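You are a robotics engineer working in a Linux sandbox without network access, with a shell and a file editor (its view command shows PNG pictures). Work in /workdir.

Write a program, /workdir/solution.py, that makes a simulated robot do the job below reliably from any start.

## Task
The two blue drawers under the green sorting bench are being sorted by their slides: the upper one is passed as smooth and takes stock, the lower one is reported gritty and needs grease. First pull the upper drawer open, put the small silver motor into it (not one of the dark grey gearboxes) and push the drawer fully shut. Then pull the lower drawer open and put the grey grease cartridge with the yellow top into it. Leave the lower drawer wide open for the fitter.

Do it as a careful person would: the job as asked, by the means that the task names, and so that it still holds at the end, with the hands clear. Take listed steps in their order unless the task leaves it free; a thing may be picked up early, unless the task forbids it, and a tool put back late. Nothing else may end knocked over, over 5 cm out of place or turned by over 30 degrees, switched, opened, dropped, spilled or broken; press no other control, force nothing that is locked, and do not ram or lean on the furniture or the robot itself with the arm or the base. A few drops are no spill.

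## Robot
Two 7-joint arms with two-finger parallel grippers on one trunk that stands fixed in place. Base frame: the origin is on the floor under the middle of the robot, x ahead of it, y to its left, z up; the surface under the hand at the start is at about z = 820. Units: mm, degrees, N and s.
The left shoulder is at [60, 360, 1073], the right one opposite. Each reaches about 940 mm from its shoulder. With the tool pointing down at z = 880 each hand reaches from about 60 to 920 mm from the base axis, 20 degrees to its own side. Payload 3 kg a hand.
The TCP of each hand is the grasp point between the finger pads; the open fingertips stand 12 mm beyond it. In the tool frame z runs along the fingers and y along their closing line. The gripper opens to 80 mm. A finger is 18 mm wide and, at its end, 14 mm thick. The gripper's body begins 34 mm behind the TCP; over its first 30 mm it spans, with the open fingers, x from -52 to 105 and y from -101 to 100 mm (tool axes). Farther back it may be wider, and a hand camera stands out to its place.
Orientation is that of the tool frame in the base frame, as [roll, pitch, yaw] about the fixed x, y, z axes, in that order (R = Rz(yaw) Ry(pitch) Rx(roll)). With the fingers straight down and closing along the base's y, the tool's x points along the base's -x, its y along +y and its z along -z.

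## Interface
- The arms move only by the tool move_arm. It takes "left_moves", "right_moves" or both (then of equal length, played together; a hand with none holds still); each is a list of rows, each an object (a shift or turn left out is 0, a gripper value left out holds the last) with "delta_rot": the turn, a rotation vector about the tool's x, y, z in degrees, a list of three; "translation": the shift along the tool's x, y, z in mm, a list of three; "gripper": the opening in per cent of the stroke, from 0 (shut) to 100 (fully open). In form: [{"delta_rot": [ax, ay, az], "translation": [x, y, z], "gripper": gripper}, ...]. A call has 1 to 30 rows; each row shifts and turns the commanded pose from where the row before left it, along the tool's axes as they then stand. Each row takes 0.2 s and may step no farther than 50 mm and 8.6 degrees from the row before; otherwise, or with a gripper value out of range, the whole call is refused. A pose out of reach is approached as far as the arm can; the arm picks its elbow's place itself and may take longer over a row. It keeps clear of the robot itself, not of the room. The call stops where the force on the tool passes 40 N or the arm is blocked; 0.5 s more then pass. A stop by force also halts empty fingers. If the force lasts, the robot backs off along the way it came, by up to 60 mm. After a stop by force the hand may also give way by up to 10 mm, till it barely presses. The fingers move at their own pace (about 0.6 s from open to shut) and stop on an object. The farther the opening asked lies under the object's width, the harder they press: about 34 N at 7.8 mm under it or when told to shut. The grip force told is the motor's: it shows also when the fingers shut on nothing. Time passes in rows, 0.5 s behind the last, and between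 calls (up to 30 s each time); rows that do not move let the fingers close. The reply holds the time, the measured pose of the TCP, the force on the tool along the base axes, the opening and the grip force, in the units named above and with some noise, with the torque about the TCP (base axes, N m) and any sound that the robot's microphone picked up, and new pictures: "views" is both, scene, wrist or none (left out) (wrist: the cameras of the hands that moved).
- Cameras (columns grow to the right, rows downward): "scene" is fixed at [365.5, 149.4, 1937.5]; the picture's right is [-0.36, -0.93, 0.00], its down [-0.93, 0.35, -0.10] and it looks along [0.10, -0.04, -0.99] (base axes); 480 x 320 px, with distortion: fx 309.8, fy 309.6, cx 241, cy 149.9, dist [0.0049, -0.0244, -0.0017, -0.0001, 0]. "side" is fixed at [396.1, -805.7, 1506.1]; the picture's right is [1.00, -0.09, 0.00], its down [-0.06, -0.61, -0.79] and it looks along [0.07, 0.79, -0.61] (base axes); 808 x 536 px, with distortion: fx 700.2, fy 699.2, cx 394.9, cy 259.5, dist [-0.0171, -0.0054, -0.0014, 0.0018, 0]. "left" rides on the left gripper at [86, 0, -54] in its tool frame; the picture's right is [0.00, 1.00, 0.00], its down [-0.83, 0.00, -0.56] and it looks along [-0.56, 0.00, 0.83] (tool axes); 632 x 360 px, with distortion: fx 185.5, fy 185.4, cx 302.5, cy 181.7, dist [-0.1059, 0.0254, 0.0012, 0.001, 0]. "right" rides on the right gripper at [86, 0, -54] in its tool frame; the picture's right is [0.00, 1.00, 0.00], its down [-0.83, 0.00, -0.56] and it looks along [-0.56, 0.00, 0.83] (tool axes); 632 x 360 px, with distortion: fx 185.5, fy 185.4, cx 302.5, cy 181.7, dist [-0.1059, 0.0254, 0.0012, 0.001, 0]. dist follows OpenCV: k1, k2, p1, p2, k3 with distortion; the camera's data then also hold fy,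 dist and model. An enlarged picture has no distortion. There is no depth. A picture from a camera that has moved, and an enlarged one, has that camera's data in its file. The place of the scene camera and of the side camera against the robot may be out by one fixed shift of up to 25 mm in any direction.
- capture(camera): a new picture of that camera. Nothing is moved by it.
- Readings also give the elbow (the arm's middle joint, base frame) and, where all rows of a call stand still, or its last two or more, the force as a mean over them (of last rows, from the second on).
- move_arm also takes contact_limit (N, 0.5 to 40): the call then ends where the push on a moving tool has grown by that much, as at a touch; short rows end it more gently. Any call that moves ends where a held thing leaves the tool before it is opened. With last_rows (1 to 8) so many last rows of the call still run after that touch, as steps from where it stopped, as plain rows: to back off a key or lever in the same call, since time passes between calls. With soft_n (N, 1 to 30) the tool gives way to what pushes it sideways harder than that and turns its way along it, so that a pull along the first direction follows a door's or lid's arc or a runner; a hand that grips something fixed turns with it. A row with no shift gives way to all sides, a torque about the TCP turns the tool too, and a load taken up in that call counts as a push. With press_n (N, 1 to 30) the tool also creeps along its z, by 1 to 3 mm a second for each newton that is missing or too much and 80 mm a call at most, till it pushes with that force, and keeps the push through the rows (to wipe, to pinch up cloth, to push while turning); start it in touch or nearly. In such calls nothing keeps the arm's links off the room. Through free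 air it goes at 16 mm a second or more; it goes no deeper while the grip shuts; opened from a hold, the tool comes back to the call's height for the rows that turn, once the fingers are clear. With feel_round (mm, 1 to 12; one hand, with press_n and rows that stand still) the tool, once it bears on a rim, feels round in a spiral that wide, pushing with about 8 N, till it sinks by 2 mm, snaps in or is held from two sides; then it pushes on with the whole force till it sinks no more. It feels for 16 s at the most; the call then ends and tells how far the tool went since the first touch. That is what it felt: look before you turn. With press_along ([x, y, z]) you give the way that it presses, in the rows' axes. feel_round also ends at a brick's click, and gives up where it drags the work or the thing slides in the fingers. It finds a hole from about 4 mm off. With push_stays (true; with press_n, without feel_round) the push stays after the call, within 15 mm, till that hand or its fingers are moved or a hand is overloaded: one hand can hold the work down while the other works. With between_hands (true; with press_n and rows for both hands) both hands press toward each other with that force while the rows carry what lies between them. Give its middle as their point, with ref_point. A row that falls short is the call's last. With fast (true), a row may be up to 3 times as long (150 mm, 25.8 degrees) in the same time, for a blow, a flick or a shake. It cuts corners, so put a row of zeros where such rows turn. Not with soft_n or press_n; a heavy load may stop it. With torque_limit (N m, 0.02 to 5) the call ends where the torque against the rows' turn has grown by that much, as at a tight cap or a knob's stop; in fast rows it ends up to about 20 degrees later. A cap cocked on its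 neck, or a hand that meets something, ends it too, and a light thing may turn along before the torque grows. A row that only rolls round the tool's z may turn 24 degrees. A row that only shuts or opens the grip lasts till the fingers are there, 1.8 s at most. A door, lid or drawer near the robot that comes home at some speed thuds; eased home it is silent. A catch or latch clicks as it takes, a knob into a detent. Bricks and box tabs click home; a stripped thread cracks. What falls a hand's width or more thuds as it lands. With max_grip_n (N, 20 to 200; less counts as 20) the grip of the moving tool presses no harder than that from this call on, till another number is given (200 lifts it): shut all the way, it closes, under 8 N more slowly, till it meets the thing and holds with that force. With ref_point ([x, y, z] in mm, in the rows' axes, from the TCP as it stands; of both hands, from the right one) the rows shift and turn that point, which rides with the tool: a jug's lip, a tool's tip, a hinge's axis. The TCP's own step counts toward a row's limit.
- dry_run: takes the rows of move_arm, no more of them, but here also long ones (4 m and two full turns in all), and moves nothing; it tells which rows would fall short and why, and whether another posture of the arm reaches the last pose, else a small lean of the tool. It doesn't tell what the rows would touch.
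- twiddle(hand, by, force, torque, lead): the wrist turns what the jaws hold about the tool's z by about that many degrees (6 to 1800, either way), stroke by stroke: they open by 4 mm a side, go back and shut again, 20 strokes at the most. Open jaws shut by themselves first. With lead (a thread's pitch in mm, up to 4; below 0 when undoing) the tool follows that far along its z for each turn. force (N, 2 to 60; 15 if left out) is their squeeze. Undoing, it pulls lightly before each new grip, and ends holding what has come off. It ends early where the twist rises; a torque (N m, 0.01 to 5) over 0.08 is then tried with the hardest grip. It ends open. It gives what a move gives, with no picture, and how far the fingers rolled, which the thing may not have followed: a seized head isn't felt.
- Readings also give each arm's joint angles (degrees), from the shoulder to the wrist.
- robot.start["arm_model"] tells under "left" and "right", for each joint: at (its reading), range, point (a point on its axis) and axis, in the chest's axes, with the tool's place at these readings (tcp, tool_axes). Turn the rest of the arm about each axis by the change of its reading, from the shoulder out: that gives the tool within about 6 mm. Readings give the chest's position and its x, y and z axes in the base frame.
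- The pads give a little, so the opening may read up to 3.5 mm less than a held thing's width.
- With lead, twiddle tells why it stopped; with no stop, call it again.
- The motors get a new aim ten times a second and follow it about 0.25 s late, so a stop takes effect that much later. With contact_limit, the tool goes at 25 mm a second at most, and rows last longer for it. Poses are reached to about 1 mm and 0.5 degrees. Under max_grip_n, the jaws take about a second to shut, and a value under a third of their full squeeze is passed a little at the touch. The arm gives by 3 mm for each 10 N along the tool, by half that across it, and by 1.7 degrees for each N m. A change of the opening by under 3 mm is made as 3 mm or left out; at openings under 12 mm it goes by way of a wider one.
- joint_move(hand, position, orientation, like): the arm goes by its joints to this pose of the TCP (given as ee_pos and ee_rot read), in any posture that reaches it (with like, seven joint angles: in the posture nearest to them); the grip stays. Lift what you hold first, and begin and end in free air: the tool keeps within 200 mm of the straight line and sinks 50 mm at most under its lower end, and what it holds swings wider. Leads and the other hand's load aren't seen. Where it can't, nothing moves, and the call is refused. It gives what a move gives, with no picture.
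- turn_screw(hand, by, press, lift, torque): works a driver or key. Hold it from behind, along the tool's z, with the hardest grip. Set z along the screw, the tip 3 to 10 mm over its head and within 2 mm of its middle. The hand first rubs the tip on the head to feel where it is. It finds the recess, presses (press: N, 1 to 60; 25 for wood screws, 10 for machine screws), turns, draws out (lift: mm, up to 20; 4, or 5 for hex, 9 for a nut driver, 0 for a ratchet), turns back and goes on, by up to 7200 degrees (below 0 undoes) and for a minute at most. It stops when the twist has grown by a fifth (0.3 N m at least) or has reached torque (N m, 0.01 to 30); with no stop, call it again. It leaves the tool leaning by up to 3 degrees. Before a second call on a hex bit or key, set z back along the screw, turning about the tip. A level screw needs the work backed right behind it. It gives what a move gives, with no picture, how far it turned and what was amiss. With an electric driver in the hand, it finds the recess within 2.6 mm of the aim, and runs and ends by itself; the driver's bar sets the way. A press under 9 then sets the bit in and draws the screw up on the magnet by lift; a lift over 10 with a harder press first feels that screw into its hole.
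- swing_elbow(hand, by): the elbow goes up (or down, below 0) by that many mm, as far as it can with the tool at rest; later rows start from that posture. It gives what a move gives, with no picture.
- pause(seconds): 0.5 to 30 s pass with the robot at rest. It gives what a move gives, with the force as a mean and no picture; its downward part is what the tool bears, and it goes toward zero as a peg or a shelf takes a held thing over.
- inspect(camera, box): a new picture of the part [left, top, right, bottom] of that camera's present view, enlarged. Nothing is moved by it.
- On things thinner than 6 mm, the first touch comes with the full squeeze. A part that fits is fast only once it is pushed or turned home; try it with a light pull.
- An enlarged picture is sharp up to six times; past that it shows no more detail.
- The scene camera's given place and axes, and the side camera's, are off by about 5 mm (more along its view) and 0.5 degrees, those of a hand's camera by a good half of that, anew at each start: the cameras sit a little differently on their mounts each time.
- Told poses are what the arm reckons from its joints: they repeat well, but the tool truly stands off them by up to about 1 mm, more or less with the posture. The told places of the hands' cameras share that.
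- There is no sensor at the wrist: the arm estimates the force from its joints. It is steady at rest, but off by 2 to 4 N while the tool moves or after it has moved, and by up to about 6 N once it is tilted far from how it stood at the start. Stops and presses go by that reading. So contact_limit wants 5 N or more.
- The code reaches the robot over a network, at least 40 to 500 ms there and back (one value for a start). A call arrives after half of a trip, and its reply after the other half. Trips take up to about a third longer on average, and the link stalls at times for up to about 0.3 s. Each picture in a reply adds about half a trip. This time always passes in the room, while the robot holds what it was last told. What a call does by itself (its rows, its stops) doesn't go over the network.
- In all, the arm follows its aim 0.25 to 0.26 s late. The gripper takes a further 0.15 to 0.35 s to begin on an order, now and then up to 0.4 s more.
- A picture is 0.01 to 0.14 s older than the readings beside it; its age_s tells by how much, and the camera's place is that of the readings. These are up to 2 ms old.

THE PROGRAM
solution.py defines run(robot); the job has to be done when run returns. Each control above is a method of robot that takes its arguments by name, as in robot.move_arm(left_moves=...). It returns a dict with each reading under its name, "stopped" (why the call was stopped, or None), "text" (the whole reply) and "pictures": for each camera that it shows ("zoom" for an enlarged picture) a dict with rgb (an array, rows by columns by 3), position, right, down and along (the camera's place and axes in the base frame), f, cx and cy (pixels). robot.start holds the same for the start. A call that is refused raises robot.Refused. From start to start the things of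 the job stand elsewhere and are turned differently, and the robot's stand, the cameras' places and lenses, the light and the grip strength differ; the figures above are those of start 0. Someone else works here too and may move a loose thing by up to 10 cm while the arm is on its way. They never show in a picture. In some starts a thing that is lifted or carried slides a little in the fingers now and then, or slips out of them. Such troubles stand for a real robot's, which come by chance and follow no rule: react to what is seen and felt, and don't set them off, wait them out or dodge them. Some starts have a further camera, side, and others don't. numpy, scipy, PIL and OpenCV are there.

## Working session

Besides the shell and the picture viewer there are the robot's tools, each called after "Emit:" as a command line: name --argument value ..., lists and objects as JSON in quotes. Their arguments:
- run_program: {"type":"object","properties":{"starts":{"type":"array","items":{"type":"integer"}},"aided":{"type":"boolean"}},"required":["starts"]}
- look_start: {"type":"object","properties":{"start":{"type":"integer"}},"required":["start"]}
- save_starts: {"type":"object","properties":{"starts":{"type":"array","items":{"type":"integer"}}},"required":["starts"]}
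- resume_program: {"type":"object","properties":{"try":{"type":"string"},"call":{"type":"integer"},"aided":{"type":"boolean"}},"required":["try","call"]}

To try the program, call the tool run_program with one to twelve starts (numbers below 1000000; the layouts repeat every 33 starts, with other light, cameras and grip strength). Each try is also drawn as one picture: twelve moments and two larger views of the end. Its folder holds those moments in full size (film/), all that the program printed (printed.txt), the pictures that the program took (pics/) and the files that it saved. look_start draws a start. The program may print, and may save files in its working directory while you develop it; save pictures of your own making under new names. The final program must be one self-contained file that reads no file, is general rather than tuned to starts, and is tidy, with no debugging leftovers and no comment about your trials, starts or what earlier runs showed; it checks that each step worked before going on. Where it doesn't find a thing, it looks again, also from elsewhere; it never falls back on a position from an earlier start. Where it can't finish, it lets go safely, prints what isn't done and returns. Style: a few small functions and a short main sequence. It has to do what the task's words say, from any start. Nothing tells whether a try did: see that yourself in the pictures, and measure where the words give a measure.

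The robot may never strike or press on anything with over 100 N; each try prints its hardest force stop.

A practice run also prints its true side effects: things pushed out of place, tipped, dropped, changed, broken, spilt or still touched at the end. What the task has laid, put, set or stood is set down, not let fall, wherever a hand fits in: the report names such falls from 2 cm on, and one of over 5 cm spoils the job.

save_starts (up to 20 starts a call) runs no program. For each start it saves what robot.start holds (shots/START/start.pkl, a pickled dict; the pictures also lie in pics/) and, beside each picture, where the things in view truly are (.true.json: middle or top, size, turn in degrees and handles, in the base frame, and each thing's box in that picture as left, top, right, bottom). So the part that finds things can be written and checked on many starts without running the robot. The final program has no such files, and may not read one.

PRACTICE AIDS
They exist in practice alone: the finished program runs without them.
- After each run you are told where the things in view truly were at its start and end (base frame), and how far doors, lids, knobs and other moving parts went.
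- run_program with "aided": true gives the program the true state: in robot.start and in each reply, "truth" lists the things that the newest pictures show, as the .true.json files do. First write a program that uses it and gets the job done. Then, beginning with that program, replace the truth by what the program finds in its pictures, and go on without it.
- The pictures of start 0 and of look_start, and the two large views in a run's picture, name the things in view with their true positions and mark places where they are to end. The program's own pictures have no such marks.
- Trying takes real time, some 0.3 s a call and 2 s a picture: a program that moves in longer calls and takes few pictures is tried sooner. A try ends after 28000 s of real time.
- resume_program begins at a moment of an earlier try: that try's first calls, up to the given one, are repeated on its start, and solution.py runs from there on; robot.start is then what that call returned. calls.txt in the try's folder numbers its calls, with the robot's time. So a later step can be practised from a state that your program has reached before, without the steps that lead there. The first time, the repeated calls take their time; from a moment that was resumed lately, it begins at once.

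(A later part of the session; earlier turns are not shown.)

```bash
cd /workdir; ls -la . src dev runs; wc -l src/*.py dev/*.py
```

```text
.:
total 52
drwxr-xr-x  8 agent agent  4096 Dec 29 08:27 .
drwxr-xr-x 22 root  root   4096 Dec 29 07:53 ..
drwxr-xr-x  2 agent agent  4096 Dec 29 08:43 dev
drwxr-xr-x  2 agent agent  4096 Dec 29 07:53 pics
drwxr-xr-x  4 agent agent  4096 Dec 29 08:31 runs
drwxr-xr-x 35 agent agent  4096 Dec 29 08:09 shots
-rw-r--r--  1 agent agent 18580 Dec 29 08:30 solution.py
drwxr-xr-x  2 agent agent  4096 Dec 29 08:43 src
drwxr-xr-x  3 agent agent  4096 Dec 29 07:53 start0

dev:
total 18088
drwxr-xr-x 2 agent agent    4096 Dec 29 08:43 .
drwxr-xr-x 8 agent agent    4096 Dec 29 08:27 ..
-rw-r--r-- 1 agent agent  368493 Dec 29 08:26 b_17left.png
-rw-r--r-- 1 agent agent  598202 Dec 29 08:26 b_17side.png
-rw-r--r-- 1 agent agent  692959 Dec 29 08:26 b_30side.png
-rw-r--r-- 1 agent agent  711499 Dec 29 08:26 b_4side.png
-rw-r--r-- 1 agent agent  777558 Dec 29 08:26 b_7side.png
-rw-r--r-- 1 agent agent  677574 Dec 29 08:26 b_8side.png
-rw-r--r-- 1 agent agent  357965 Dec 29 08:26 b_9right.png
-rw-r--r-- 1 agent agent  604289 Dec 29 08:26 b_9side.png
-rw-r--r-- 1 agent agent     233 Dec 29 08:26 boxes.txt
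-rw-r--r-- 1 agent agent     893 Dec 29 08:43 common.py
-rw-r--r-- 1 agent agent    2276 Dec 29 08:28 f1.py
-rw-r--r-- 1 agent agent     779 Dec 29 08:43 f2.py
-rw-r--r-- 1 agent agent     916 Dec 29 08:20 fkcheck.py
-rw-r--r-- 1 agent agent    1644 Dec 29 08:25 g1.py
-rw-r--r-- 1 agent agent    1340 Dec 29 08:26 g2.py
-rw-r--r-- 1 agent agent    1864 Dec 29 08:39 g3.py
-rw-r--r-- 1 agent agent    1274 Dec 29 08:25 geo.py
-rw-r--r-- 1 agent agent    1524 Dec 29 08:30 harness.py
-rw-r--r-- 1 agent agent    2173 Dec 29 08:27 k1.py
-rw-r--r-- 1 agent agent    1870 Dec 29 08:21 lib0.py
-rw-r--r-- 1 agent agent 3729308 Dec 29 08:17 m1.png
-rw-r--r-- 1 agent agent 3537701 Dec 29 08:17 m2.png
-rw-r--r-- 1 agent agent 2206095 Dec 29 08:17 m3.png
-rw-r--r-- 1 agent agent     574 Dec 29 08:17 mont.py
-rw-r--r-- 1 agent agent  165622 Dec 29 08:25 o0.png
-rw-r--r-- 1 agent agent  164967 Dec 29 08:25 o1.png
-rw-r--r-- 1 agent agent  170491 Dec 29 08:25 o9.png
-rw-r--r-- 1 agent agent  573829 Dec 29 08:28 ov1.png
-rw-r--r-- 1 agent agent  661062 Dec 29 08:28 ov4.png
-rw-r--r-- 1 agent agent  220297 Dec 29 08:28 ov6.png
-rw-r--r-- 1 agent agent  557149 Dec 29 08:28 ov9.png
-rw-r--r-- 1 agent agent     516 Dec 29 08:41 p1.py
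-rw-r--r-- 1 agent agent     669 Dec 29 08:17 summ.py
-rw-r--r-- 1 agent agent 1628193 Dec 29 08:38 t.png
-rw-r--r-- 1 agent agent     630 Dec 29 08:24 tile.py
-rw-r--r-- 1 agent agent    2241 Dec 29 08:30 x2.py

runs:
total 16
drwxr-xr-x 4 agent agent 4096 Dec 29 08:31 .
drwxr-xr-x 8 agent agent 4096 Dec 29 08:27 ..
drwxr-xr-x 4 agent agent 4096 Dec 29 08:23 003_start1
drwxr-xr-x 4 agent agent 4096 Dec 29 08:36 004_start1

src:
total 48
drwxr-xr-x 2 agent agent 4096 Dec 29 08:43 .
drwxr-xr-x 8 agent agent 4096 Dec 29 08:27 ..
-rw-r--r-- 1 agent agent  197 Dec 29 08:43 00_head.py
-rw-r--r-- 1 agent agent 6859 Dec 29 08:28 10_kin.py
-rw-r--r-- 1 agent agent 2886 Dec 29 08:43 20_room.py
-rw-r--r-- 1 agent agent 4692 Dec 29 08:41 25_see.py
-rw-r--r-- 1 agent agent 7175 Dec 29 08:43 30_rig.py
-rw-r--r-- 1 agent agent 7481 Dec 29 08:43 40_plan.py
   10 src/00_head.py
  131 src/10_kin.py
   61 src/20_room.py
   86 src/25_see.py
  165 src/30_rig.py
  143 src/40_plan.py
   17 dev/common.py
   40 dev/f1.py
   15 dev/f2.py
   17 dev/fkcheck.py
   25 dev/g1.py
   27 dev/g2.py
   29 dev/g3.py
   22 dev/geo.py
   25 dev/harness.py
   33 dev/k1.py
   31 dev/lib0.py
   13 dev/mont.py
   10 dev/p1.py
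   11 dev/summ.py
   12 dev/tile.py
   34 dev/x2.py
  957 total
```

```bash
cd /workdir; cat src/00_head.py src/10_kin.py src/20_room.py
```

```text
import collections
import functools
import itertools

import cv2
import numpy as np
from scipy import ndimage
from scipy.spatial.distance import cdist
from scipy.spatial.transform import Rotation

# ---------------------------------------------------------------- the arms

HANDS = ("left", "right")
UP = np.array([0.0, 0.0, 1.0])
SHOULDER = {"left": np.array([60.0, 360.0, 1073.0]), "right": np.array([60.0, -360.0, 1073.0])}
LINKS = [(0, 0, 0), (0, 0, -90), (0, 316, 90), (82.5, 0, 90), (-82.5, 384, -90), (0, 0, 90), (88, 0, 90)]
TOOL = np.array([[-1.0, 0, 0, 0], [0, -1, 0, 0], [0, 0, 1, 207], [0, 0, 0, 1]])
# Joint angles here (q) are SIGN * reading + ZERO, in degrees.
SIGN = {"left": np.array([-1, 1, -1, -1, -1, -1, -1]), "right": np.array([1, 1, 1, -1, 1, -1, 1])}
ZERO = np.array([0, 0, 0, 0, 0, 180, 0])
RANGE = np.array([[-164, 164], [-99, 99], [-164, 164], [6, 174], [-164, 164], [-33, 179], [-209, 119]])

# The right arm as balls: link (7 is the tool), centre in that link's frame, radius. The left is its mirror image.
BALLS = np.array(
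    [(0, 0, y, z, 64) for y, z in ((-75, 0), (-25, 0), (-25, -70), (0, -130), (0, -190), (0, -255))]
    + [(1, 0, y, z, 63) for y, z in ((0, 25), (0, 75), (-65, 35), (-120, 5), (-170, 0))]
    + [(2, x, y, z, 59) for x, y, z in ((0, 0, -95), (15, 8, -55), (50, 30, -25), (82, 20, 0), (82, 60, 0))]
    + [(3, x, y, z, 59) for x, y, z in ((0, 0, 20), (0, 0, 60), (-40, 35, 30), (-75, 65, 5), (-82, 105, 0))]
    + [(4, 0, y, z, r) for y, z, r in ((0, -230, 59), (25, -190, 54), (55, -155, 44), (76, -120, 38),
                                       (86, -85, 38), (88, -48, 42), (84, 0, 53), (45, 0, 54))]
    + [(5, x, y, z, r) for x, y, z, r in ((0, 0, 5, 53), (45, 12, 5, 53), (88, 42, 0, 50), (88, 5, 0, 48),
                                          (88, -32, 0, 48))]
    + [(7, 0, 0, -135, 48)] + [(7, x, -62, -123, 30) for x in (-14, 14)]
    + [(7, 0, y, -94, 34) for y in range(-72, 73, 24)] + [(7, 0, y, -59, 25) for y in range(-80, 81, 20)]
    + [(7, x, y, -44, 10) for x in (-10, 10) for y in (-91, -60, -30, 0, 30, 60, 91)]
    + [(7, -40, y, z, 14) for y in (-9, 9) for z in (-52, -74, -96)]
    + [(7, x, y, z, 16) for y in (-9, 9) for x, z in ((91, -54), (76, -66), (96, -70), (50, -82))],
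    float)
LINK, RADIUS = BALLS[:, 0].astype(int), BALLS[:, 4]
CENTRES = {"right": BALLS[:, 1:4],
           "left": BALLS[:, 1:4] * np.where(np.isin(LINK, (1, 3, 5))[:, None], (1, 1, -1), (1, -1, 1))}
FOLDS = np.nonzero((LINK[:, None] - LINK >= 4) | ((LINK[:, None] == 7) & (LINK == 4) & (BALLS[:, 3] < -100)))


def unit(v):
    return v / np.linalg.norm(v, axis=-1, keepdims=True)


def turn(axis, degrees):
    return Rotation.from_rotvec(np.radians(degrees) * np.asarray(axis, float)).as_matrix()


def link_step(i, degrees):
    """The frame of link i in the frame of the link before it, for an array of joint angles."""
    a, d, twist = LINKS[i]
    ct, st = np.cos(np.radians(twist)), np.sin(np.radians(twist))
    c, s = np.cos(np.radians(degrees)), np.sin(np.radians(degrees))
    step = np.zeros(np.shape(degrees) + (4, 4))
    step[..., :3, 0] = np.stack([c, s * ct, s * st], -1)
    step[..., :3, 1] = np.stack([-s, c * ct, c * st], -1)
    step[..., 2] = 0, -st, ct, 0
    step[..., 3] = a, -d * st, d * ct, 1
    return step


def link_frames(hand, q):
    """The frames of the seven links and the tool, for each posture in q."""
    q = np.atleast_2d(q)
    frames = [link_step(0, q[:, 0])]
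    frames[0][:, :3, 3] += SHOULDER[hand]
    for i in range(1, 7):
        frames.append(frames[-1] @ link_step(i, q[:, i]))
    return np.stack(frames + [frames[-1] @ TOOL], 1)


def balls(hand, frames):
    own = frames[:, LINK]
    return (own[..., :3, :3] @ CENTRES[hand][..., None])[..., 0] + own[..., :3, 3]


def joint_room(hand, q):
    """Degrees left to the nearest joint end."""
    reading = (q - ZERO) * SIGN[hand]
    return np.minimum(reading - RANGE[:, 0], RANGE[:, 1] - reading).min(-1)


def postures(hand, pos, rot, step=4.0):
    """Postures that put the tool at this pose, sampled over the last joint's angle."""
    q7 = SIGN[hand][6] * np.tile(np.arange(*RANGE[6], step), 2)
    flange = rot @ TOOL[:3, :3]
    rot6 = flange @ link_step(6, q7)[:, :3, :3].transpose(0, 2, 1)
    wrist = pos - TOOL[2, 3] * rot[:, 2] - LINKS[6][0] * rot6[:, :, 0]
    back = np.einsum("nji,nj->ni", rot6, SHOULDER[hand] - wrist)
    upper, fore, crank = LINKS[2][1], LINKS[4][1], LINKS[3][0]
    l1, l2 = np.hypot(upper, crank), np.hypot(fore, crank)
    with np.errstate(invalid="ignore"):
        bend = np.arccos(((back ** 2).sum(1) - l1 ** 2 - l2 ** 2) / (2 * l1 * l2))
        q4 = -bend - np.arctan(crank / upper) - np.arctan(crank / fore)
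        across = crank - crank * np.cos(q4) - upper * np.sin(q4)
        along = crank * np.sin(q4) - upper * np.cos(q4) - fore
        branch = np.repeat([1, -1], len(q7) // 2)
        q6 = np.arctan2(back[:, 0], back[:, 1]) + branch * np.arccos(along / np.hypot(back[:, 0], back[:, 1]))
    q5 = np.arctan2(back[:, 2] / across, (back[:, 0] * np.cos(q6) - back[:, 1] * np.sin(q6)) / across)
    q4, q5, q6 = np.degrees(q4), np.degrees(q5), np.degrees(q6) % 360
    rot3 = rot6 @ (link_step(3, q4) @ link_step(4, q5) @ link_step(5, q6))[:, :3, :3].transpose(0, 2, 1)
    found = []
    for s in (1, -1):
        q123 = np.degrees([np.arctan2(s * rot3[:, 1, 2], s * rot3[:, 0, 2]),
                           s * np.arccos(np.clip(rot3[:, 2, 2], -1, 1)),
                           np.arctan2(s * rot3[:, 2, 1], -s * rot3[:, 2, 0])])
        found.append(np.column_stack([*q123, q4, q5, q6, q7]))
    q = np.vstack(found)
    return q[joint_room(hand, q) > 0]


def follow(hand, q, pos, rot):
    """Bring the postures q to a pose nearby with the least joint motion; also tells which got there."""
    for i in range(4):
        frames = link_frames(hand, q)
        tool = frames[:, 7]
        spin = np.cross(tool[:, :3, :3], np.broadcast_to(rot, (len(q), 3, 3)), axis=1).sum(2) / 2
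        error = np.hstack([(pos - tool[:, :3, 3]) / 300, spin])
        if i == 3:
            return q, np.abs(error).max(1) < 0.002
        axes = frames[:, :7, :3, 2]
        jac = np.concatenate([np.cross(axes, tool[:, None, :3, 3] - frames[:, :7, :3, 3]) / 300, axes], 2)
        push = np.linalg.solve(jac.transpose(0, 2, 1) @ jac + 1e-4 * np.eye(6), error[..., None])
        q = q + np.degrees(jac @ push)[..., 0]


def tool_axes(heading, tilt, roll=0):
    """Fingers tilted from straight down toward a heading; at roll 0 the camera is on the near side."""
    return turn(UP, heading) @ turn((0, 1, 0), -tilt) @ np.diag([-1.0, 1, -1]) @ turn(UP, roll)


def between(a, b, step=20.0, degrees=4.0):
    """Poses along the straight way from pose a to pose b, without a itself."""
    spin = Rotation.from_matrix(a[1].T @ b[1]).as_rotvec(degrees=True)
    n = int(np.ceil(max(np.linalg.norm(b[0] - a[0]) / step, np.linalg.norm(spin) / degrees, 1)))
    return [(a[0] + (b[0] - a[0]) * t, a[1] @ turn(spin, t)) for t in np.arange(1, n + 1) / n]

# ---------------------------------------------------------------- the room

# Bench coordinates: into the bench from the shut handles, to the left of their middle, height.
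BENCH_Z, TRAY_RIM, EDGE, MAT_EDGE = 820, 836, 10, 17
UPPER, LOWER = 0, 1
HANDLE_Z = (704, 570.5)
FRONT, HALF_WIDTH, WALL, TRAVEL = 36, 213, 203, 416
WALL_TOP, FLOOR = 46, -56  # heights from the drawer's handle
FURNITURE = [
    ((-3000, -3000, 0), (3000, 3000, 380)),  # the arms stay well off the floor
    ((EDGE, -3000, 790), (800, 3000, BENCH_Z)),  # top
    ((60, -400, BENCH_Z), (600, 320, TRAY_RIM)),  # wherever the tray may lie
    ((FRONT, -225, 495), (520, 225, 790)),  # drawer case
    ((EDGE, 225, 0), (110, 400, 790)),  # legs
    ((350, -860, 820), (720, -400, 990)), ((100, -1500, 820), (480, -950, 1080)),  # bin and carton to the right
    ((110, 370, 820), (330, 530, 895)), ((100, 650, 820), (480, 1100, 1060)),  # bin and carton to the left
    ((580, -1500, 1130), (950, 1500, 1400)),  # shelf
    ((-1600, -1200, 0), (-930, -200, 1800)), ((-1500, -100, 0), (-1000, 700, 800))]  # across the aisle
# The robot's own plate, pedestal and mast, in the base frame.
PLATE = ((-215, -505, 680), (152, 505, 740))
TRUNK = [PLATE, ((-80, -80, 0), (80, 80, 700)), ((-200, -35, 740), (-130, 35, 1700)),
         ((-220, -70, 1450), (-30, 70, 1750))]
MOVING = LINK >= 2
SPARE = np.where(LINK == 7, 0, 10)


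def box_gap(points, boxes):
    """Distance from each point to the nearest box; below 0 inside one."""
    boxes = np.array(boxes, float)
    out = np.maximum(boxes[:, 0] - points[..., None, :], points[..., None, :] - boxes[:, 1])
    return (np.linalg.norm(np.maximum(out, 0), axis=-1) + np.minimum(out.max(-1), 0)).min(-1)


def drawer_boxes(drawer, out):
    """Handle, front, side walls and floor of a drawer that is out by so much."""
    z, face = HANDLE_Z[drawer], FRONT - out
    return [((-5 - out, -62, z - 5), (face, 62, z + 5)),
            ((face, -HALF_WIDTH, z - 66), (face + 18, HALF_WIDTH, z + 64)),
            ((face, -WALL - 3, z - 66), (FRONT, -WALL + 3, z + WALL_TOP)),
            ((face, WALL - 3, z - 66), (FRONT, WALL + 3, z + WALL_TOP)),
            ((face, -WALL, z - 66), (FRONT, WALL, z + FLOOR))]


class Bench:
    """Where the bench stands, how far its drawers are out, and what loose things stand on it."""

    def __init__(self, origin, heading):
        self.origin, self.heading, self.axes = np.array([*origin[:2], 0.0]), heading, turn(UP, heading)
        self.out = [0.0, 0.0]
        self.loose = {}

    def to_base(self, point):
        return self.origin + np.asarray(point, float) @ self.axes.T

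    def from_base(self, point):
        return (point - self.origin) @ self.axes

    def boxes(self):
        return (FURNITURE + drawer_boxes(UPPER, self.out[UPPER]) + drawer_boxes(LOWER, self.out[LOWER])
                + list(self.loose.values()))
```

```bash
cd /workdir; cat src/25_see.py src/30_rig.py src/40_plan.py
```

```text
# ---------------------------------------------------------------- seeing

def project(picture, points):
    """Pixels of points in the base frame; those that are not in the picture get -1."""
    local = (points - picture["position"]) @ np.array([picture["right"], picture["down"], picture["along"]]).T
    depth = np.maximum(local[..., 2], 1e-3)
    x, y = local[..., 0] / depth, local[..., 1] / depth
    k1, k2, p1, p2, k3 = picture.get("dist", np.zeros(5))
    r2 = x * x + y * y
    radial = 1 + r2 * (k1 + r2 * (k2 + r2 * k3))
    column = picture["cx"] + picture["f"] * (x * radial + 2 * p1 * x * y + p2 * (r2 + 2 * x * x))
    row = picture["cy"] + picture.get("fy", picture["f"]) * (y * radial + p1 * (r2 + 2 * y * y) + 2 * p2 * x * y)
    rows, columns = picture["rgb"].shape[:2]
    seen = (r2 < 5) & (column >= 0) & (column <= columns - 1) & (row >= 0) & (row <= rows - 1)
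    return np.where(seen[..., None], np.stack([column, row], -1), -1)


def level_view(picture, bench, middle, reach, scale):
    """The picture laid onto a level patch round a point (bench coordinates), at so many mm a cell.

    Gives the colours, which cells the camera sees, and each cell's place."""
    spans = [c + np.arange(-r, r + scale / 2, scale) for c, r in zip(middle, np.broadcast_to(reach, 2))]
    places = np.stack(np.meshgrid(*spans, [middle[2]], indexing="ij"), -1)[:, :, 0]
    pixels = project(picture, bench.to_base(places)).astype(np.float32)
    colours = cv2.remap(picture["rgb"], pixels[..., 0], pixels[..., 1], cv2.INTER_LINEAR)
    return colours.astype(np.float32), pixels[..., 0] >= 0, places


def is_green(colours):
    red, green, blue = np.moveaxis(ndimage.gaussian_filter(colours, (1, 1, 0)), -1, 0)
    return (green > 1.3 * red + 4) & (green > blue + 2)


def find_edge(pictures):
    """The bench's heading and a point on the front edge of its green mat, or None."""
    mat, border, inward = [], [], []
    for picture in pictures:
        colours, seen, places = level_view(picture, Bench((0, 0), 0), (500, 0, BENCH_Z), (700, 900), 3)
        green = is_green(colours)
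        slope = np.stack([ndimage.gaussian_filter(green * 1.0, 3, order=o) for o in ((1, 0), (0, 1))], -1)
        rim = green & ~ndimage.binary_erosion(green) & ndimage.binary_erosion(seen, iterations=6)
        rim &= np.linalg.norm(slope, axis=-1) > 0.08
        mat.append(places[green][::20, :2])
        border.append(places[rim][:, :2])
        inward.append(unit(slope[rim]))
    mat, border, inward = np.vstack(mat), np.vstack(border), np.vstack(inward)
    support, line = 100, None
    for heading in np.arange(-100, 100, 0.5):
        normal = turn(UP, heading)[:2, 0]
        facing = border[inward @ normal > 0.9]
        counts = ndimage.uniform_filter1d(np.histogram(facing @ normal, np.arange(150, 1200, 2))[0] * 7.0, 7)
        distance = 151 + 2 * counts.argmax()
        if counts.max() > support and (mat @ normal < distance - 30).mean() < 0.05:
            support, line = counts.max(), (normal, facing[np.abs(facing @ normal - distance) < 9])
    if line is None:
        return None
    dx, dy, x, y = cv2.fitLine(line[1].astype(np.float32), cv2.DIST_HUBER, 2, 0.01, 0.001).ravel().tolist()
    normal = np.array([dy, -dx]) * np.sign(line[0] @ (dy, -dx))
    return np.degrees(np.arctan2(normal[1], normal[0])), np.array([x, y, 0])


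def handle_marks(picture, bench, middle, reach):
    """For each place in a level patch, how much it looks like the middle of a bright handle bar."""
    colours, seen, places = level_view(picture, bench, middle, np.add(reach, (20, 130)), 1.0)
    shine = np.log(ndimage.gaussian_filter(colours[..., 0], (2.5, 2)) + 25)
    ridge = np.clip(shine - np.maximum(np.roll(shine, 13, 0), np.roll(shine, -13, 0)), 0, 1)
    ridge *= ndimage.minimum_filter(seen, (35, 9))
    beyond = ndimage.uniform_filter1d(ndimage.maximum_filter1d(ridge, 7, 0), 40, 1)
    marks = ndimage.uniform_filter1d(ridge, 118, 1) - (np.roll(beyond, 85, 1) + np.roll(beyond, -85, 1)) / 2
    return marks[20:-20, 130:-130], places[20:-20, 130:-130]


def find_bench(pictures):
    """The bench, from the edge of its mat and the two shut handles under it, or None."""
    edge = find_edge(pictures)
    if edge is None:
        return None
    bench = Bench(edge[1] - MAT_EDGE * turn(UP, edge[0])[:, 0], edge[0])
    votes = 0
    for picture, z in itertools.product(pictures, HANDLE_Z):
        marks, places = handle_marks(picture, bench, (0, 0, z), (22, 800))
        votes = votes + ndimage.gaussian_filter1d(np.maximum(marks.max(0), 0), 4)
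    if votes.max() < 0.7:
        return None
    return Bench(bench.to_base((0, places[0, votes.argmax(), 1], 0)), edge[0])

# ---------------------------------------------------------------- moving

PARKED = {hand: SIGN[hand] * (-10, -18, 0, 100, 0, 98, -10) + ZERO for hand in HANDS}


class Stuck(Exception):
    """A step of the job that could not be done."""


class Rig:
    """The robot with its latest readings, and the bench as far as it is known."""

    def __init__(self, robot):
        self.robot, self.readings, self.bench = robot, dict(robot.start), None
        self.random = np.random.default_rng(0)

    def call(self, control, **arguments):
        reply = getattr(self.robot, control)(**arguments)
        self.readings.update(reply)
        return reply

    def pose(self, hand):
        angles = self.readings[hand + "_ee_rot"]
        return np.array(self.readings[hand + "_ee_pos"]), Rotation.from_euler("xyz", angles, degrees=True).as_matrix()

    def posture(self, hand):
        return SIGN[hand] * self.readings[hand + "_joint angles"] + ZERO

    def width(self, hand):
        return self.readings[hand + "_width"]


def other(hand):
    return HANDS[1 - HANDS.index(hand)]


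def clearance(rig, hand, q, fingers=False, beside=None):
    """For each posture, the least gap between the arm and the room, the trunk, itself and the other arm.

    The other arm counts as parked unless its posture is given."""
    frames = link_frames(hand, q)
    centres = balls(hand, frames)
    i, j = FOLDS
    folded = np.linalg.norm(centres[:, i] - centres[:, j], axis=-1) - RADIUS[i] - RADIUS[j] - 5
    centres, radius = centres[:, MOVING], (RADIUS + SPARE)[MOVING]
    if fingers:
        tips = frames[:, 7:, :3, 3] + np.array([[-40], [0], [40]]) * frames[:, 7:, :3, 1] - 5 * frames[:, 7:, :3, 2]
        centres, radius = np.hstack([centres, tips]), np.r_[radius, 20, 20, 20]
    gaps = np.minimum(box_gap(rig.bench.from_base(centres), rig.bench.boxes()), box_gap(centres, TRUNK) - 10)
    rest = balls(other(hand), link_frames(other(hand), PARKED[other(hand)] if beside is None else beside))[0]
    apart = cdist(centres.reshape(-1, 3), rest) - RADIUS - 20
    gaps = np.minimum(gaps, apart.min(1).reshape(gaps.shape))
    return np.minimum((gaps - radius).min(1), folded.min(1))


def rehearse(rig, hand, q, margin, poses, least, fingers=False):
    """Take the postures q through the poses as the arm would, dropping those whose margin falls under least.

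    A margin is the worst of gap, joint room and joint speed so far. Gives who is left, where, and their margins."""
    left = np.arange(len(q))
    for pose in poses:
        if not len(left):
            break
        new, reached = follow(hand, q, *pose)
        ease = np.minimum(2 * joint_room(hand, new) - 4, 36 - 2 * np.abs(new - q).max(1))
        margin = np.minimum(np.minimum(margin, ease), clearance(rig, hand, new, fingers))
        keep = reached & (margin >= least)
        left, q, margin = left[keep], new[keep], margin[keep]
    return left, q, margin


def entries(rig, hand, pose, step=6.0):
    """The postures at a pose in free air that the arm can travel to, and their margins."""
    q = postures(hand, *pose, step)
    q = q[joint_room(hand, q) > 4]
    margin = clearance(rig, hand, q, fingers=True) if len(q) else np.zeros(0)
    return q[margin > 8], np.full((margin > 8).sum(), 25.0)


def effort(rig, hand, q):
    """How far the postures lie from the present one and from the easy parked one, in units of margin."""
    return (np.abs(q - rig.posture(hand)).sum(-1) + np.abs(q - PARKED[hand]).sum(-1)) / 120


def find_route(rig, hand, goal):
    """A chain of postures from the present one to the goal whose straight joint moves all stay clear."""
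    ends = np.array([rig.posture(hand), goal])
    gap = functools.partial(clearance, rig, hand, fingers=True, beside=rig.posture(other(hand)))
    slack = np.minimum(gap(ends) - 2, 30)

    def free(a, b):
        q = np.linspace(a, b, int(np.abs(b - a).max() / 2) + 2)
        needed = np.minimum((slack + cdist(q, ends, "chebyshev")).min(1), 30)
        return all((gap(q[k::4]) >= needed[k::4]).all() for k in range(min(4, len(q))))

    def shortened(route):
        skip = next(k for k in range(len(route) - 1, 0, -1) if k == 1 or free(route[0], route[k]))
        return [route[0]] + (shortened(route[skip:]) if skip < len(route) - 1 else [route[-1]])

    def straightened(route):
        for _ in range(4):
            route = [q for a, b in itertools.pairwise(route) for q in np.linspace(a, b, 5)[:-1]] + [route[-1]]
            route = shortened(route[::-1])
        return route

    if free(*ends):
        return list(ends)
    trees = [[[ends[0]]], [[ends[1]]]]
    for attempt in range(1500):
        grown, opposite = trees[attempt % 2], trees[1 - attempt % 2]
        aim = ends[0] + rig.random.random() * (ends[1] - ends[0]) + rig.random.normal(0, 20 + attempt / 20, 7)
        branch = min(grown, key=lambda b: np.abs(b[-1] - aim).sum())
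        aim = branch[-1] + (aim - branch[-1]) * min(1, 35 / np.abs(aim - branch[-1]).max())
        if joint_room(hand, aim) < 4 or not free(branch[-1], aim):
            continue
        grown.append(branch + [aim])
        meeting = min(opposite, key=lambda b: np.abs(b[-1] - aim).sum())
        if free(aim, meeting[-1]):
            route = grown[-1] + meeting[::-1]
            return straightened(route[::-1] if attempt % 2 else route)
    return None


def swing(rig, hand, goal):
    """Move an arm by its joints to a posture, round whatever is in the way. Tells whether it got there."""
    if np.abs(goal - rig.posture(hand)).max() < 4:
        return True
    route = find_route(rig, hand, goal)
    if route is None:
        return False
    for a, b in itertools.pairwise(route):
        for q in np.linspace(a, b, int(np.abs(b - a).max() / 45) + 2)[1:]:
            tool = link_frames(hand, q)[0, 7]
            try:
                reply = rig.call("joint_move", hand=hand, position=tool[:3, 3].tolist(),
                                 orientation=Rotation.from_matrix(tool[:3, :3]).as_euler("xyz", degrees=True).tolist(),
                                 like=((q - ZERO) * SIGN[hand]).tolist())
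            except rig.robot.Refused:
                return False
            if reply["stopped"]:
                return False
    return True


def travel(rig, hand, goal):
    """Park the other arm and bring this one to a posture."""
    return swing(rig, other(hand), PARKED[other(hand)]) and swing(rig, hand, goal)


def rows_along(start, poses):
    return [{"translation": (a[1].T @ (b[0] - a[0])).tolist(),
             "delta_rot": Rotation.from_matrix(a[1].T @ b[1]).as_rotvec(degrees=True).tolist()}
            for a, b in itertools.pairwise([start] + poses)]


def glide(rig, hand, goal, step=25.0, **options):
    """Move the tool straight to a pose. Tells whether it went there without a stop."""
    rows = rows_along(rig.pose(hand), between(rig.pose(hand), goal, step, step / 4))
    return not any(rig.call("move_arm", **{hand + "_moves": rows[k:k + 30]}, **options)["stopped"]
                   for k in range(0, len(rows), 30))


def set_jaws(rig, hand, width):
    rig.call("move_arm", **{hand + "_moves": [{"gripper": width / 0.8}, {}]})

# ---------------------------------------------------------------- choosing poses

CAMERA = np.array([86.0, 0.0, -54.0])
BACK_OFF = 60


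def bearing(hand, point):
    away = point - SHOULDER[hand]
    return np.degrees(np.arctan2(away[1], away[0]))


def backed_off(pose, by=BACK_OFF):
    return pose[0] - by * pose[1][:, 2], pose[1]


def viewpoints(rig, point, distance):
    """Hands and postures whose camera looks down on a point (bench coordinates), the best first."""
    target, found = rig.bench.to_base(point), []
    for hand, lean, roll in itertools.product(HANDS, (0, 12, 24, 36), range(0, 360, 45)):
        sight = tool_axes(bearing(hand, target), lean, roll)
        rot = sight @ turn((0, 1, 0), 18)
        q, _ = entries(rig, hand, (target - distance * sight[:, 2] - rot @ CAMERA, rot), 12)
        if len(q):
            margin = np.minimum(np.minimum(clearance(rig, hand, q, fingers=True), 2 * joint_room(hand, q)), 35)
            merit = margin / 3 - lean / 2 - effort(rig, hand, q)
            found.append((merit.max(), hand, q[merit.argmax()]))
    return [choice[1:] for choice in sorted(found, key=lambda choice: -choice[0])]


Hold = collections.namedtuple("Hold", "hand posture point rot until on_handle")


def drawer_grips(bench, drawer):
    """Ways to grip a drawer, on its handle or on a side wall: the point when it is shut, and the tool's axes."""
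    z = HANDLE_Z[drawer]
    for pitch, yaw, roll in itertools.product((0, 10, 20), (0, -20, 20, -35, 35, -50, 50), (90, -90)):
        rot = tool_axes(bench.heading, 90 - pitch, roll)
        yield np.array([0, 0, z]), turn(rot[:, 1], yaw) @ rot, True
    for side, back, tilt, roll in itertools.product((-1, 1), (80, 140, 200), (0, -20, 20), (0, 180)):
        yield np.array([back, side * WALL, z + WALL_TOP - 8]), tool_axes(bench.heading, tilt, roll), False


def grip_pose(bench, point, rot, out):
    return bench.to_base(point - (out, 0, 0)), rot


def plan_holds(rig, drawer, goal):
    """Grips that move a drawer toward being out by goal, those that get it farthest first."""
    bench, found = rig.bench, []
    begin = bench.out[drawer]
    stations = np.linspace(begin, goal, int(abs(goal - begin) / 20) + 2)[1:]
    for hand, (point, rot, on_handle) in itertools.product(HANDS, drawer_grips(bench, drawer)):
        bench.out[drawer], best = begin, None
        grip = grip_pose(bench, point, rot, begin)
        first, margin = entries(rig, hand, backed_off(grip), 8)
        left, q, margin = rehearse(rig, hand, first, margin, between(backed_off(grip), grip), 5)
        for out in stations:
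            bench.out[drawer], first = out, first[left]
            grip = grip_pose(bench, point, rot, out)
            left, q, margin = rehearse(rig, hand, q, margin, [grip], 5)
            if not len(left):
                break
            free, _, spare = rehearse(rig, hand, q, margin, between(grip, backed_off(grip, 40)), 5)
            if len(free):
                merit = abs(out - begin) / 5 + 10 * (out == goal) + 10 * on_handle + np.minimum(spare, 18)
                merit -= effort(rig, hand, first[left][free])
                best = merit.max(), Hold(hand, first[left][free][merit.argmax()], point, rot, out, on_handle)
        found += [best] if best else []
    bench.out[drawer] = begin
    return [hold for _, hold in sorted(found, key=lambda choice: -choice[0])]


def free_travel(bench, drawer):
    """How far a drawer can come out before it nears the robot's trunk."""
    front = np.array([(v, u, HANDLE_Z[drawer]) for v, half in ((FRONT, HALF_WIDTH), (-5, 62))
                      for u in np.linspace(-half, half, 15)])
    return next((out for out in range(0, TRAVEL, 5) if box_gap(bench.to_base(front - (out, 0, 0)), TRUNK).min() < 30),
                TRAVEL)


Sighting = collections.namedtuple("Sighting", "grip base width axis")
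Carry = collections.namedtuple("Carry", "hand posture grasp way place")


def grasps(bench, thing):
    """Hands and poses that take a thing between level jaws, the most upright first."""
    point = bench.to_base(thing.grip)
    for tilt, swerve, hand, roll in itertools.product((0, 12, 22, 28, 33, 37, 41, 45), (0, 15, -15, 40, -40, 80, -80),
                                                      HANDS, (0, 180)):
        heading = bearing(hand, point) + swerve
        if thing.axis is not None:
            if swerve:
                continue
            heading += (bench.heading + thing.axis - heading + 90) % 180 - 90
        rot = tool_axes(heading, tilt, roll)
        yield hand, (point + UP * (12 * np.cos(np.radians(tilt)) + 9 * np.sin(np.radians(tilt))), rot)


def set_downs(bench, drawer, hand, grasp, rise):
    """Poses that stand a held thing, as it was, on the floor of the open drawer; the middle first."""
    middle = (FRONT + 18 - bench.out[drawer] - 5) / 2
    for spin, du, dv in itertools.product((0, 30, -30, 60, -60, 90, -90, 135, -135), (0, 60, -60, 115, -115),
                                          (0, 0.3, -0.3)):
        point = bench.to_base((middle * (1 + dv), du, HANDLE_Z[drawer] + FLOOR + rise))
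        yield point, turn(UP, bearing(hand, point) - bearing(hand, grasp[0]) + spin) @ grasp[1]


def carry_way(bench, grasp, place, height):
    """The corners of a way that stays over the bench and the drawer: up, to the bench's edge, over the place."""
    start, end = bench.from_base(grasp[0]), bench.from_base(place[0])
    lifted = (bench.to_base((*start[:2], height)), grasp[1])
    above = (bench.to_base((*end[:2], height)), place[1])
    if start[0] < EDGE:
        return [lifted, above]
    edge = bench.to_base((min(start[0], 70), np.clip(start[1], end[1] - 60, end[1] + 60).clip(-130, 130), height))
    share = np.linalg.norm(edge - lifted[0]) / (np.linalg.norm(edge - lifted[0]) + np.linalg.norm(edge - above[0]))
    spin = Rotation.from_matrix(grasp[1].T @ place[1]).as_rotvec(degrees=True)
    return [lifted, (edge, grasp[1] @ turn(spin, share)), above]


def plan_carries(rig, thing, drawer):
    """Ways to take a thing and set it down in the open drawer, the roomy ones first."""
    bench = rig.bench
    for least, (hand, grasp) in itertools.product((10, 3), grasps(bench, thing)):
        first, margin = entries(rig, hand, backed_off(grasp), 3)
        taken, q, margin = rehearse(rig, hand, first, margin, between(backed_off(grasp), grasp, 8), least)
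        if not len(taken):
            continue
        rise = grasp[0][2] - thing.base
        places = (place for place in set_downs(bench, drawer, hand, grasp, rise)
                  if (clearance(rig, hand, postures(hand, *place, 12)) > least + 5).any())
        for place, lift in itertools.product(itertools.islice(places, 8), (45, 120)):
            way = carry_way(bench, grasp, place, max(thing.base + rise + lift, BENCH_Z + rise + lift))
            left, now, spare = rehearse(rig, hand, q, margin, between(grasp, way[0], 8), least)
            over = [pose for a, b in itertools.pairwise(way) for pose in between(a, b, 15)]
            carried, now, spare = rehearse(rig, hand, now, spare, over, least, fingers=True)
            down = between(way[-1], place) + between(place, backed_off(place))
            done, _, spare = rehearse(rig, hand, now, spare, down, least)
            if len(done):
                options = first[taken[left][carried][done]]
                yield Carry(hand, options[(spare - effort(rig, hand, options)).argmax()], grasp, way, place)
                break
```

```bash
cd /workdir; cat dev/common.py dev/harness.py dev/x2.py dev/f2.py dev/tile.py
```

```text
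import sys,time,json,pickle,glob,os
exec(''.join(open(f).read() for f in sorted(glob.glob('/workdir/src/*.py'))))
np.set_printoptions(suppress=True,linewidth=200,precision=1)
def load(s):
    d=pickle.load(open(f'/workdir/shots/{s}/start.pkl','rb'))
    t=json.load(open(f'/workdir/shots/{s}/pics/000_scene.true.json'))['things']
    T={k:[x for x in t if k in x['name']] for k in('upper','motor','grease','tray')}
    T={k:v[0] if v else None for k,v in T.items()}
    u=T['upper']; return d,T,Bench(u['handles'][0],np.degrees(np.arctan2(-u['axis'][1],-u['axis'][0])))
class Fake:
    class Refused(Exception): pass
    def __init__(s,d): s.start=d
def parked_rig(s):
    d,T,B=load(s); rig=Rig(Fake(d)); rig.bench=B
    for h in HANDS: rig.readings[h+'_joint angles']=((PARKED[h]-ZERO)*SIGN[h]).tolist()
    return rig,T,B
def rd(h,q): return ((q-ZERO)*SIGN[h]).round().astype(int).tolist()

# ================= development harness =================
import pickle as _pk, time as _time
_SHOTS={}
def _keep(name,p):
    _SHOTS[name]=p; cv2.imwrite('x_'+name+'.png',p['rgb'][:,:,::-1]); _pk.dump(_SHOTS,open('x_shots.pkl','wb'))
def _cap(rig,name,cam): _keep(name,rig.robot.capture(camera=cam)['pictures'][cam])
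def _zoom(rig,name,cam,box): _keep(name,rig.robot.inspect(camera=cam,box=box)['pictures']['zoom'])
_call=Rig.call
def _logged(self,control,**a):
    h=a.get('hand') or ('left' if 'left_moves' in a else 'right')
    try: r=_call(self,control,**a)
    except self.robot.Refused as e:
        print('  REFUSED',control,h,e); raise
    if control in('move_arm','joint_move','pause'):
        dq=f" dq {np.abs(np.array(r[h+'_joint angles'])-a['like']).max():.1f}" if 'like' in a else ''
        P=np.array(r[h+'_ee_pos']); F=np.array(r[h+'_ft_force'])
        if self.bench: P=self.bench.from_base(P); F=F@self.bench.axes
        extra=[l for l in r['text'].split('\n') if not l.startswith(('time:','left_','right_','chest ','left joints','right joints'))]
        print(f"  {r['time']:6.1f} {control[:5]} {h[0]} b{P.round(1).tolist()} F{F.round().astype(int).tolist()} w{r[h+'_width']} g{r[h+'_gripper_force']} q{np.round(r[h+'_joint angles']).astype(int).tolist()}{dq}",*extra)
    return r
Rig.call=_logged
def _true(r,name): return [t for t in r['truth'] if name in t['name']][0]
def _true_bench(r):
    d=_true(r,'upper'); return Bench(d['handles'][0],np.degrees(np.arctan2(-d['axis'][1],-d['axis'][0])))
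def run(robot):
    rig=Rig(robot); b=rig.bench=_true_bench(robot.start); h='right'
    for dr,far in ((UPPER,280),(LOWER,425)):
        R=tool_axes(b.heading,70,90); R=turn(R[:,1]*np.sign(R[2,1]),20)@R
        p=b.to_base([0,0,HANDLE_Z[dr]]); pre=p-60*R[:,2]
        Q0=postures(h,pre,R); Q=Q0; sc=np.full(len(Q),99.)
        for P,_ in between((pre,R),(p,R))+between((p,R),(p-far*b.axes[:,0],R)):
            b.out[dr]=max(0,-b.from_base(P)[0]) if abs(P[2]-p[2])<.1 else 0
            Q,ok=follow(h,Q,P,R); sc=np.minimum(sc,np.minimum(np.minimum(joint_room(h,Q),clearance(rig,h,Q)*2),ok*99))
        b.out[dr]=0
        k=sc.argmax(); print('score',sc[k],'start',((Q0[k]-ZERO)*SIGN[h]).round(),'end',((Q[k]-ZERO)*SIGN[h]).round())
        set_jaws(rig,h,40)
        t=_time.time(); ok=travel(rig,h,Q0[k]); print('travel',ok,_time.time()-t)
        if not ok: return
        _cap(rig,f'pre{dr}',h)
        glide(rig,h,(p,R),10,contact_limit=10); set_jaws(rig,h,0)
        _cap(rig,f'grip{dr}',h); _cap(rig,f'gripside{dr}','side')
        print(robot.dry_run(right_moves=rows_along(rig.pose(h),between(rig.pose(h),(p-far*b.axes[:,0],R),30)))['text'])
        for o in (10,30,100,200,280,400,410,420,425):
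            if o<=far: glide(rig,h,(p-o*b.axes[:,0],R),12)
        b.out[dr]=min(far,416)
        _cap(rig,f'open{dr}','side'); _cap(rig,f'opensc{dr}','scene')
        _zoom(rig,f'openz{dr}','side',[250,230,620,536])
        rig.call('move_arm',right_moves=[{}]); rig.call('move_arm',right_moves=[{}])
        T=b.to_base([-150,60,950 if dr==UPPER else 900]); RL=tool_axes(-45,0,0); QL=postures('left',T,RL)
        c=np.minimum(clearance(rig,'left',QL,True),30)-0.05*np.abs(QL-rig.posture('left')).sum(1); q0=rig.posture('left')
        if travel(rig,'left',QL[c.argmax()]):
            _cap(rig,f'in{dr}','left'); _zoom(rig,f'inz{dr}','left',[150,30,460,230])
            glide(rig,'left',(T+b.axes@[0,120,0],RL)); _cap(rig,f'inb{dr}','left'); _zoom(rig,f'inbz{dr}','left',[150,30,460,230])
            travel(rig,'left',q0)
        if dr==UPPER:
            for o in (100,20,5,0,-3): glide(rig,h,(p-o*b.axes[:,0],R),12 if o>10 else 4)
            b.out[dr]=0
        set_jaws(rig,h,40); P,_=rig.pose(h); glide(rig,h,(P-50*R[:,2],R))
exec(open('/workdir/dev/common.py').read())
seen=set()
for s in range(33):
    rig,T,B=parked_rig(s); key=tuple(B.origin)
    if key in seen: continue
    seen.add(key); t=time.time()
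    line=f'{s:2d} park {[int(clearance(rig,h,PARKED[h],True)[0]) for h in HANDS]}'
    for dr,goal,enough in ((0,min(340,free_travel(B,0)),45),(0,0,1),(1,min(410,free_travel(B,1)),15)):
        line+=f' | {dr}>{goal}:'
        for k in range(4):
            if abs(B.out[dr]-goal)<enough: break
            H=plan_holds(rig,dr,goal)
            if not H: line+=' NONE'; break
            h=H[0]; B.out[dr]=h.until; line+=f" {h.hand[0]}{'H' if h.on_handle else 'W'}{h.until:.0f}({len(H)}){'' if find_route(rig,h.hand,h.posture) else 'NOROUTE'}"
    print(line,f'{time.time()-t:.0f}s',flush=True)
import sys, cv2, numpy as np
out=sys.argv[1]; cols=int(sys.argv[2]); W=int(sys.argv[3]); fs=sys.argv[4:]
ims=[]
for f in fs:
    im=cv2.imread(f); s=W/im.shape[1]; im=cv2.resize(im,None,fx=s,fy=s,interpolation=cv2.INTER_AREA if s<1 else cv2.INTER_CUBIC)[:,:W]
    cv2.putText(im,'/'.join(f.split('/')[-2:])[-32:],(3,14),0,0.45,(0,255,255),1); ims.append(im)
rows=[ims[i:i+cols] for i in range(0,len(ims),cols)]
M=np.zeros((sum(max(i.shape[0] for i in r) for r in rows),cols*W,3),np.uint8); y=0
for r in rows:
    for k,i in enumerate(r): M[y:y+i.shape[0],k*W:k*W+i.shape[1]]=i
    y+=max(i.shape[0] for i in r)
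cv2.imwrite(out,M)
```

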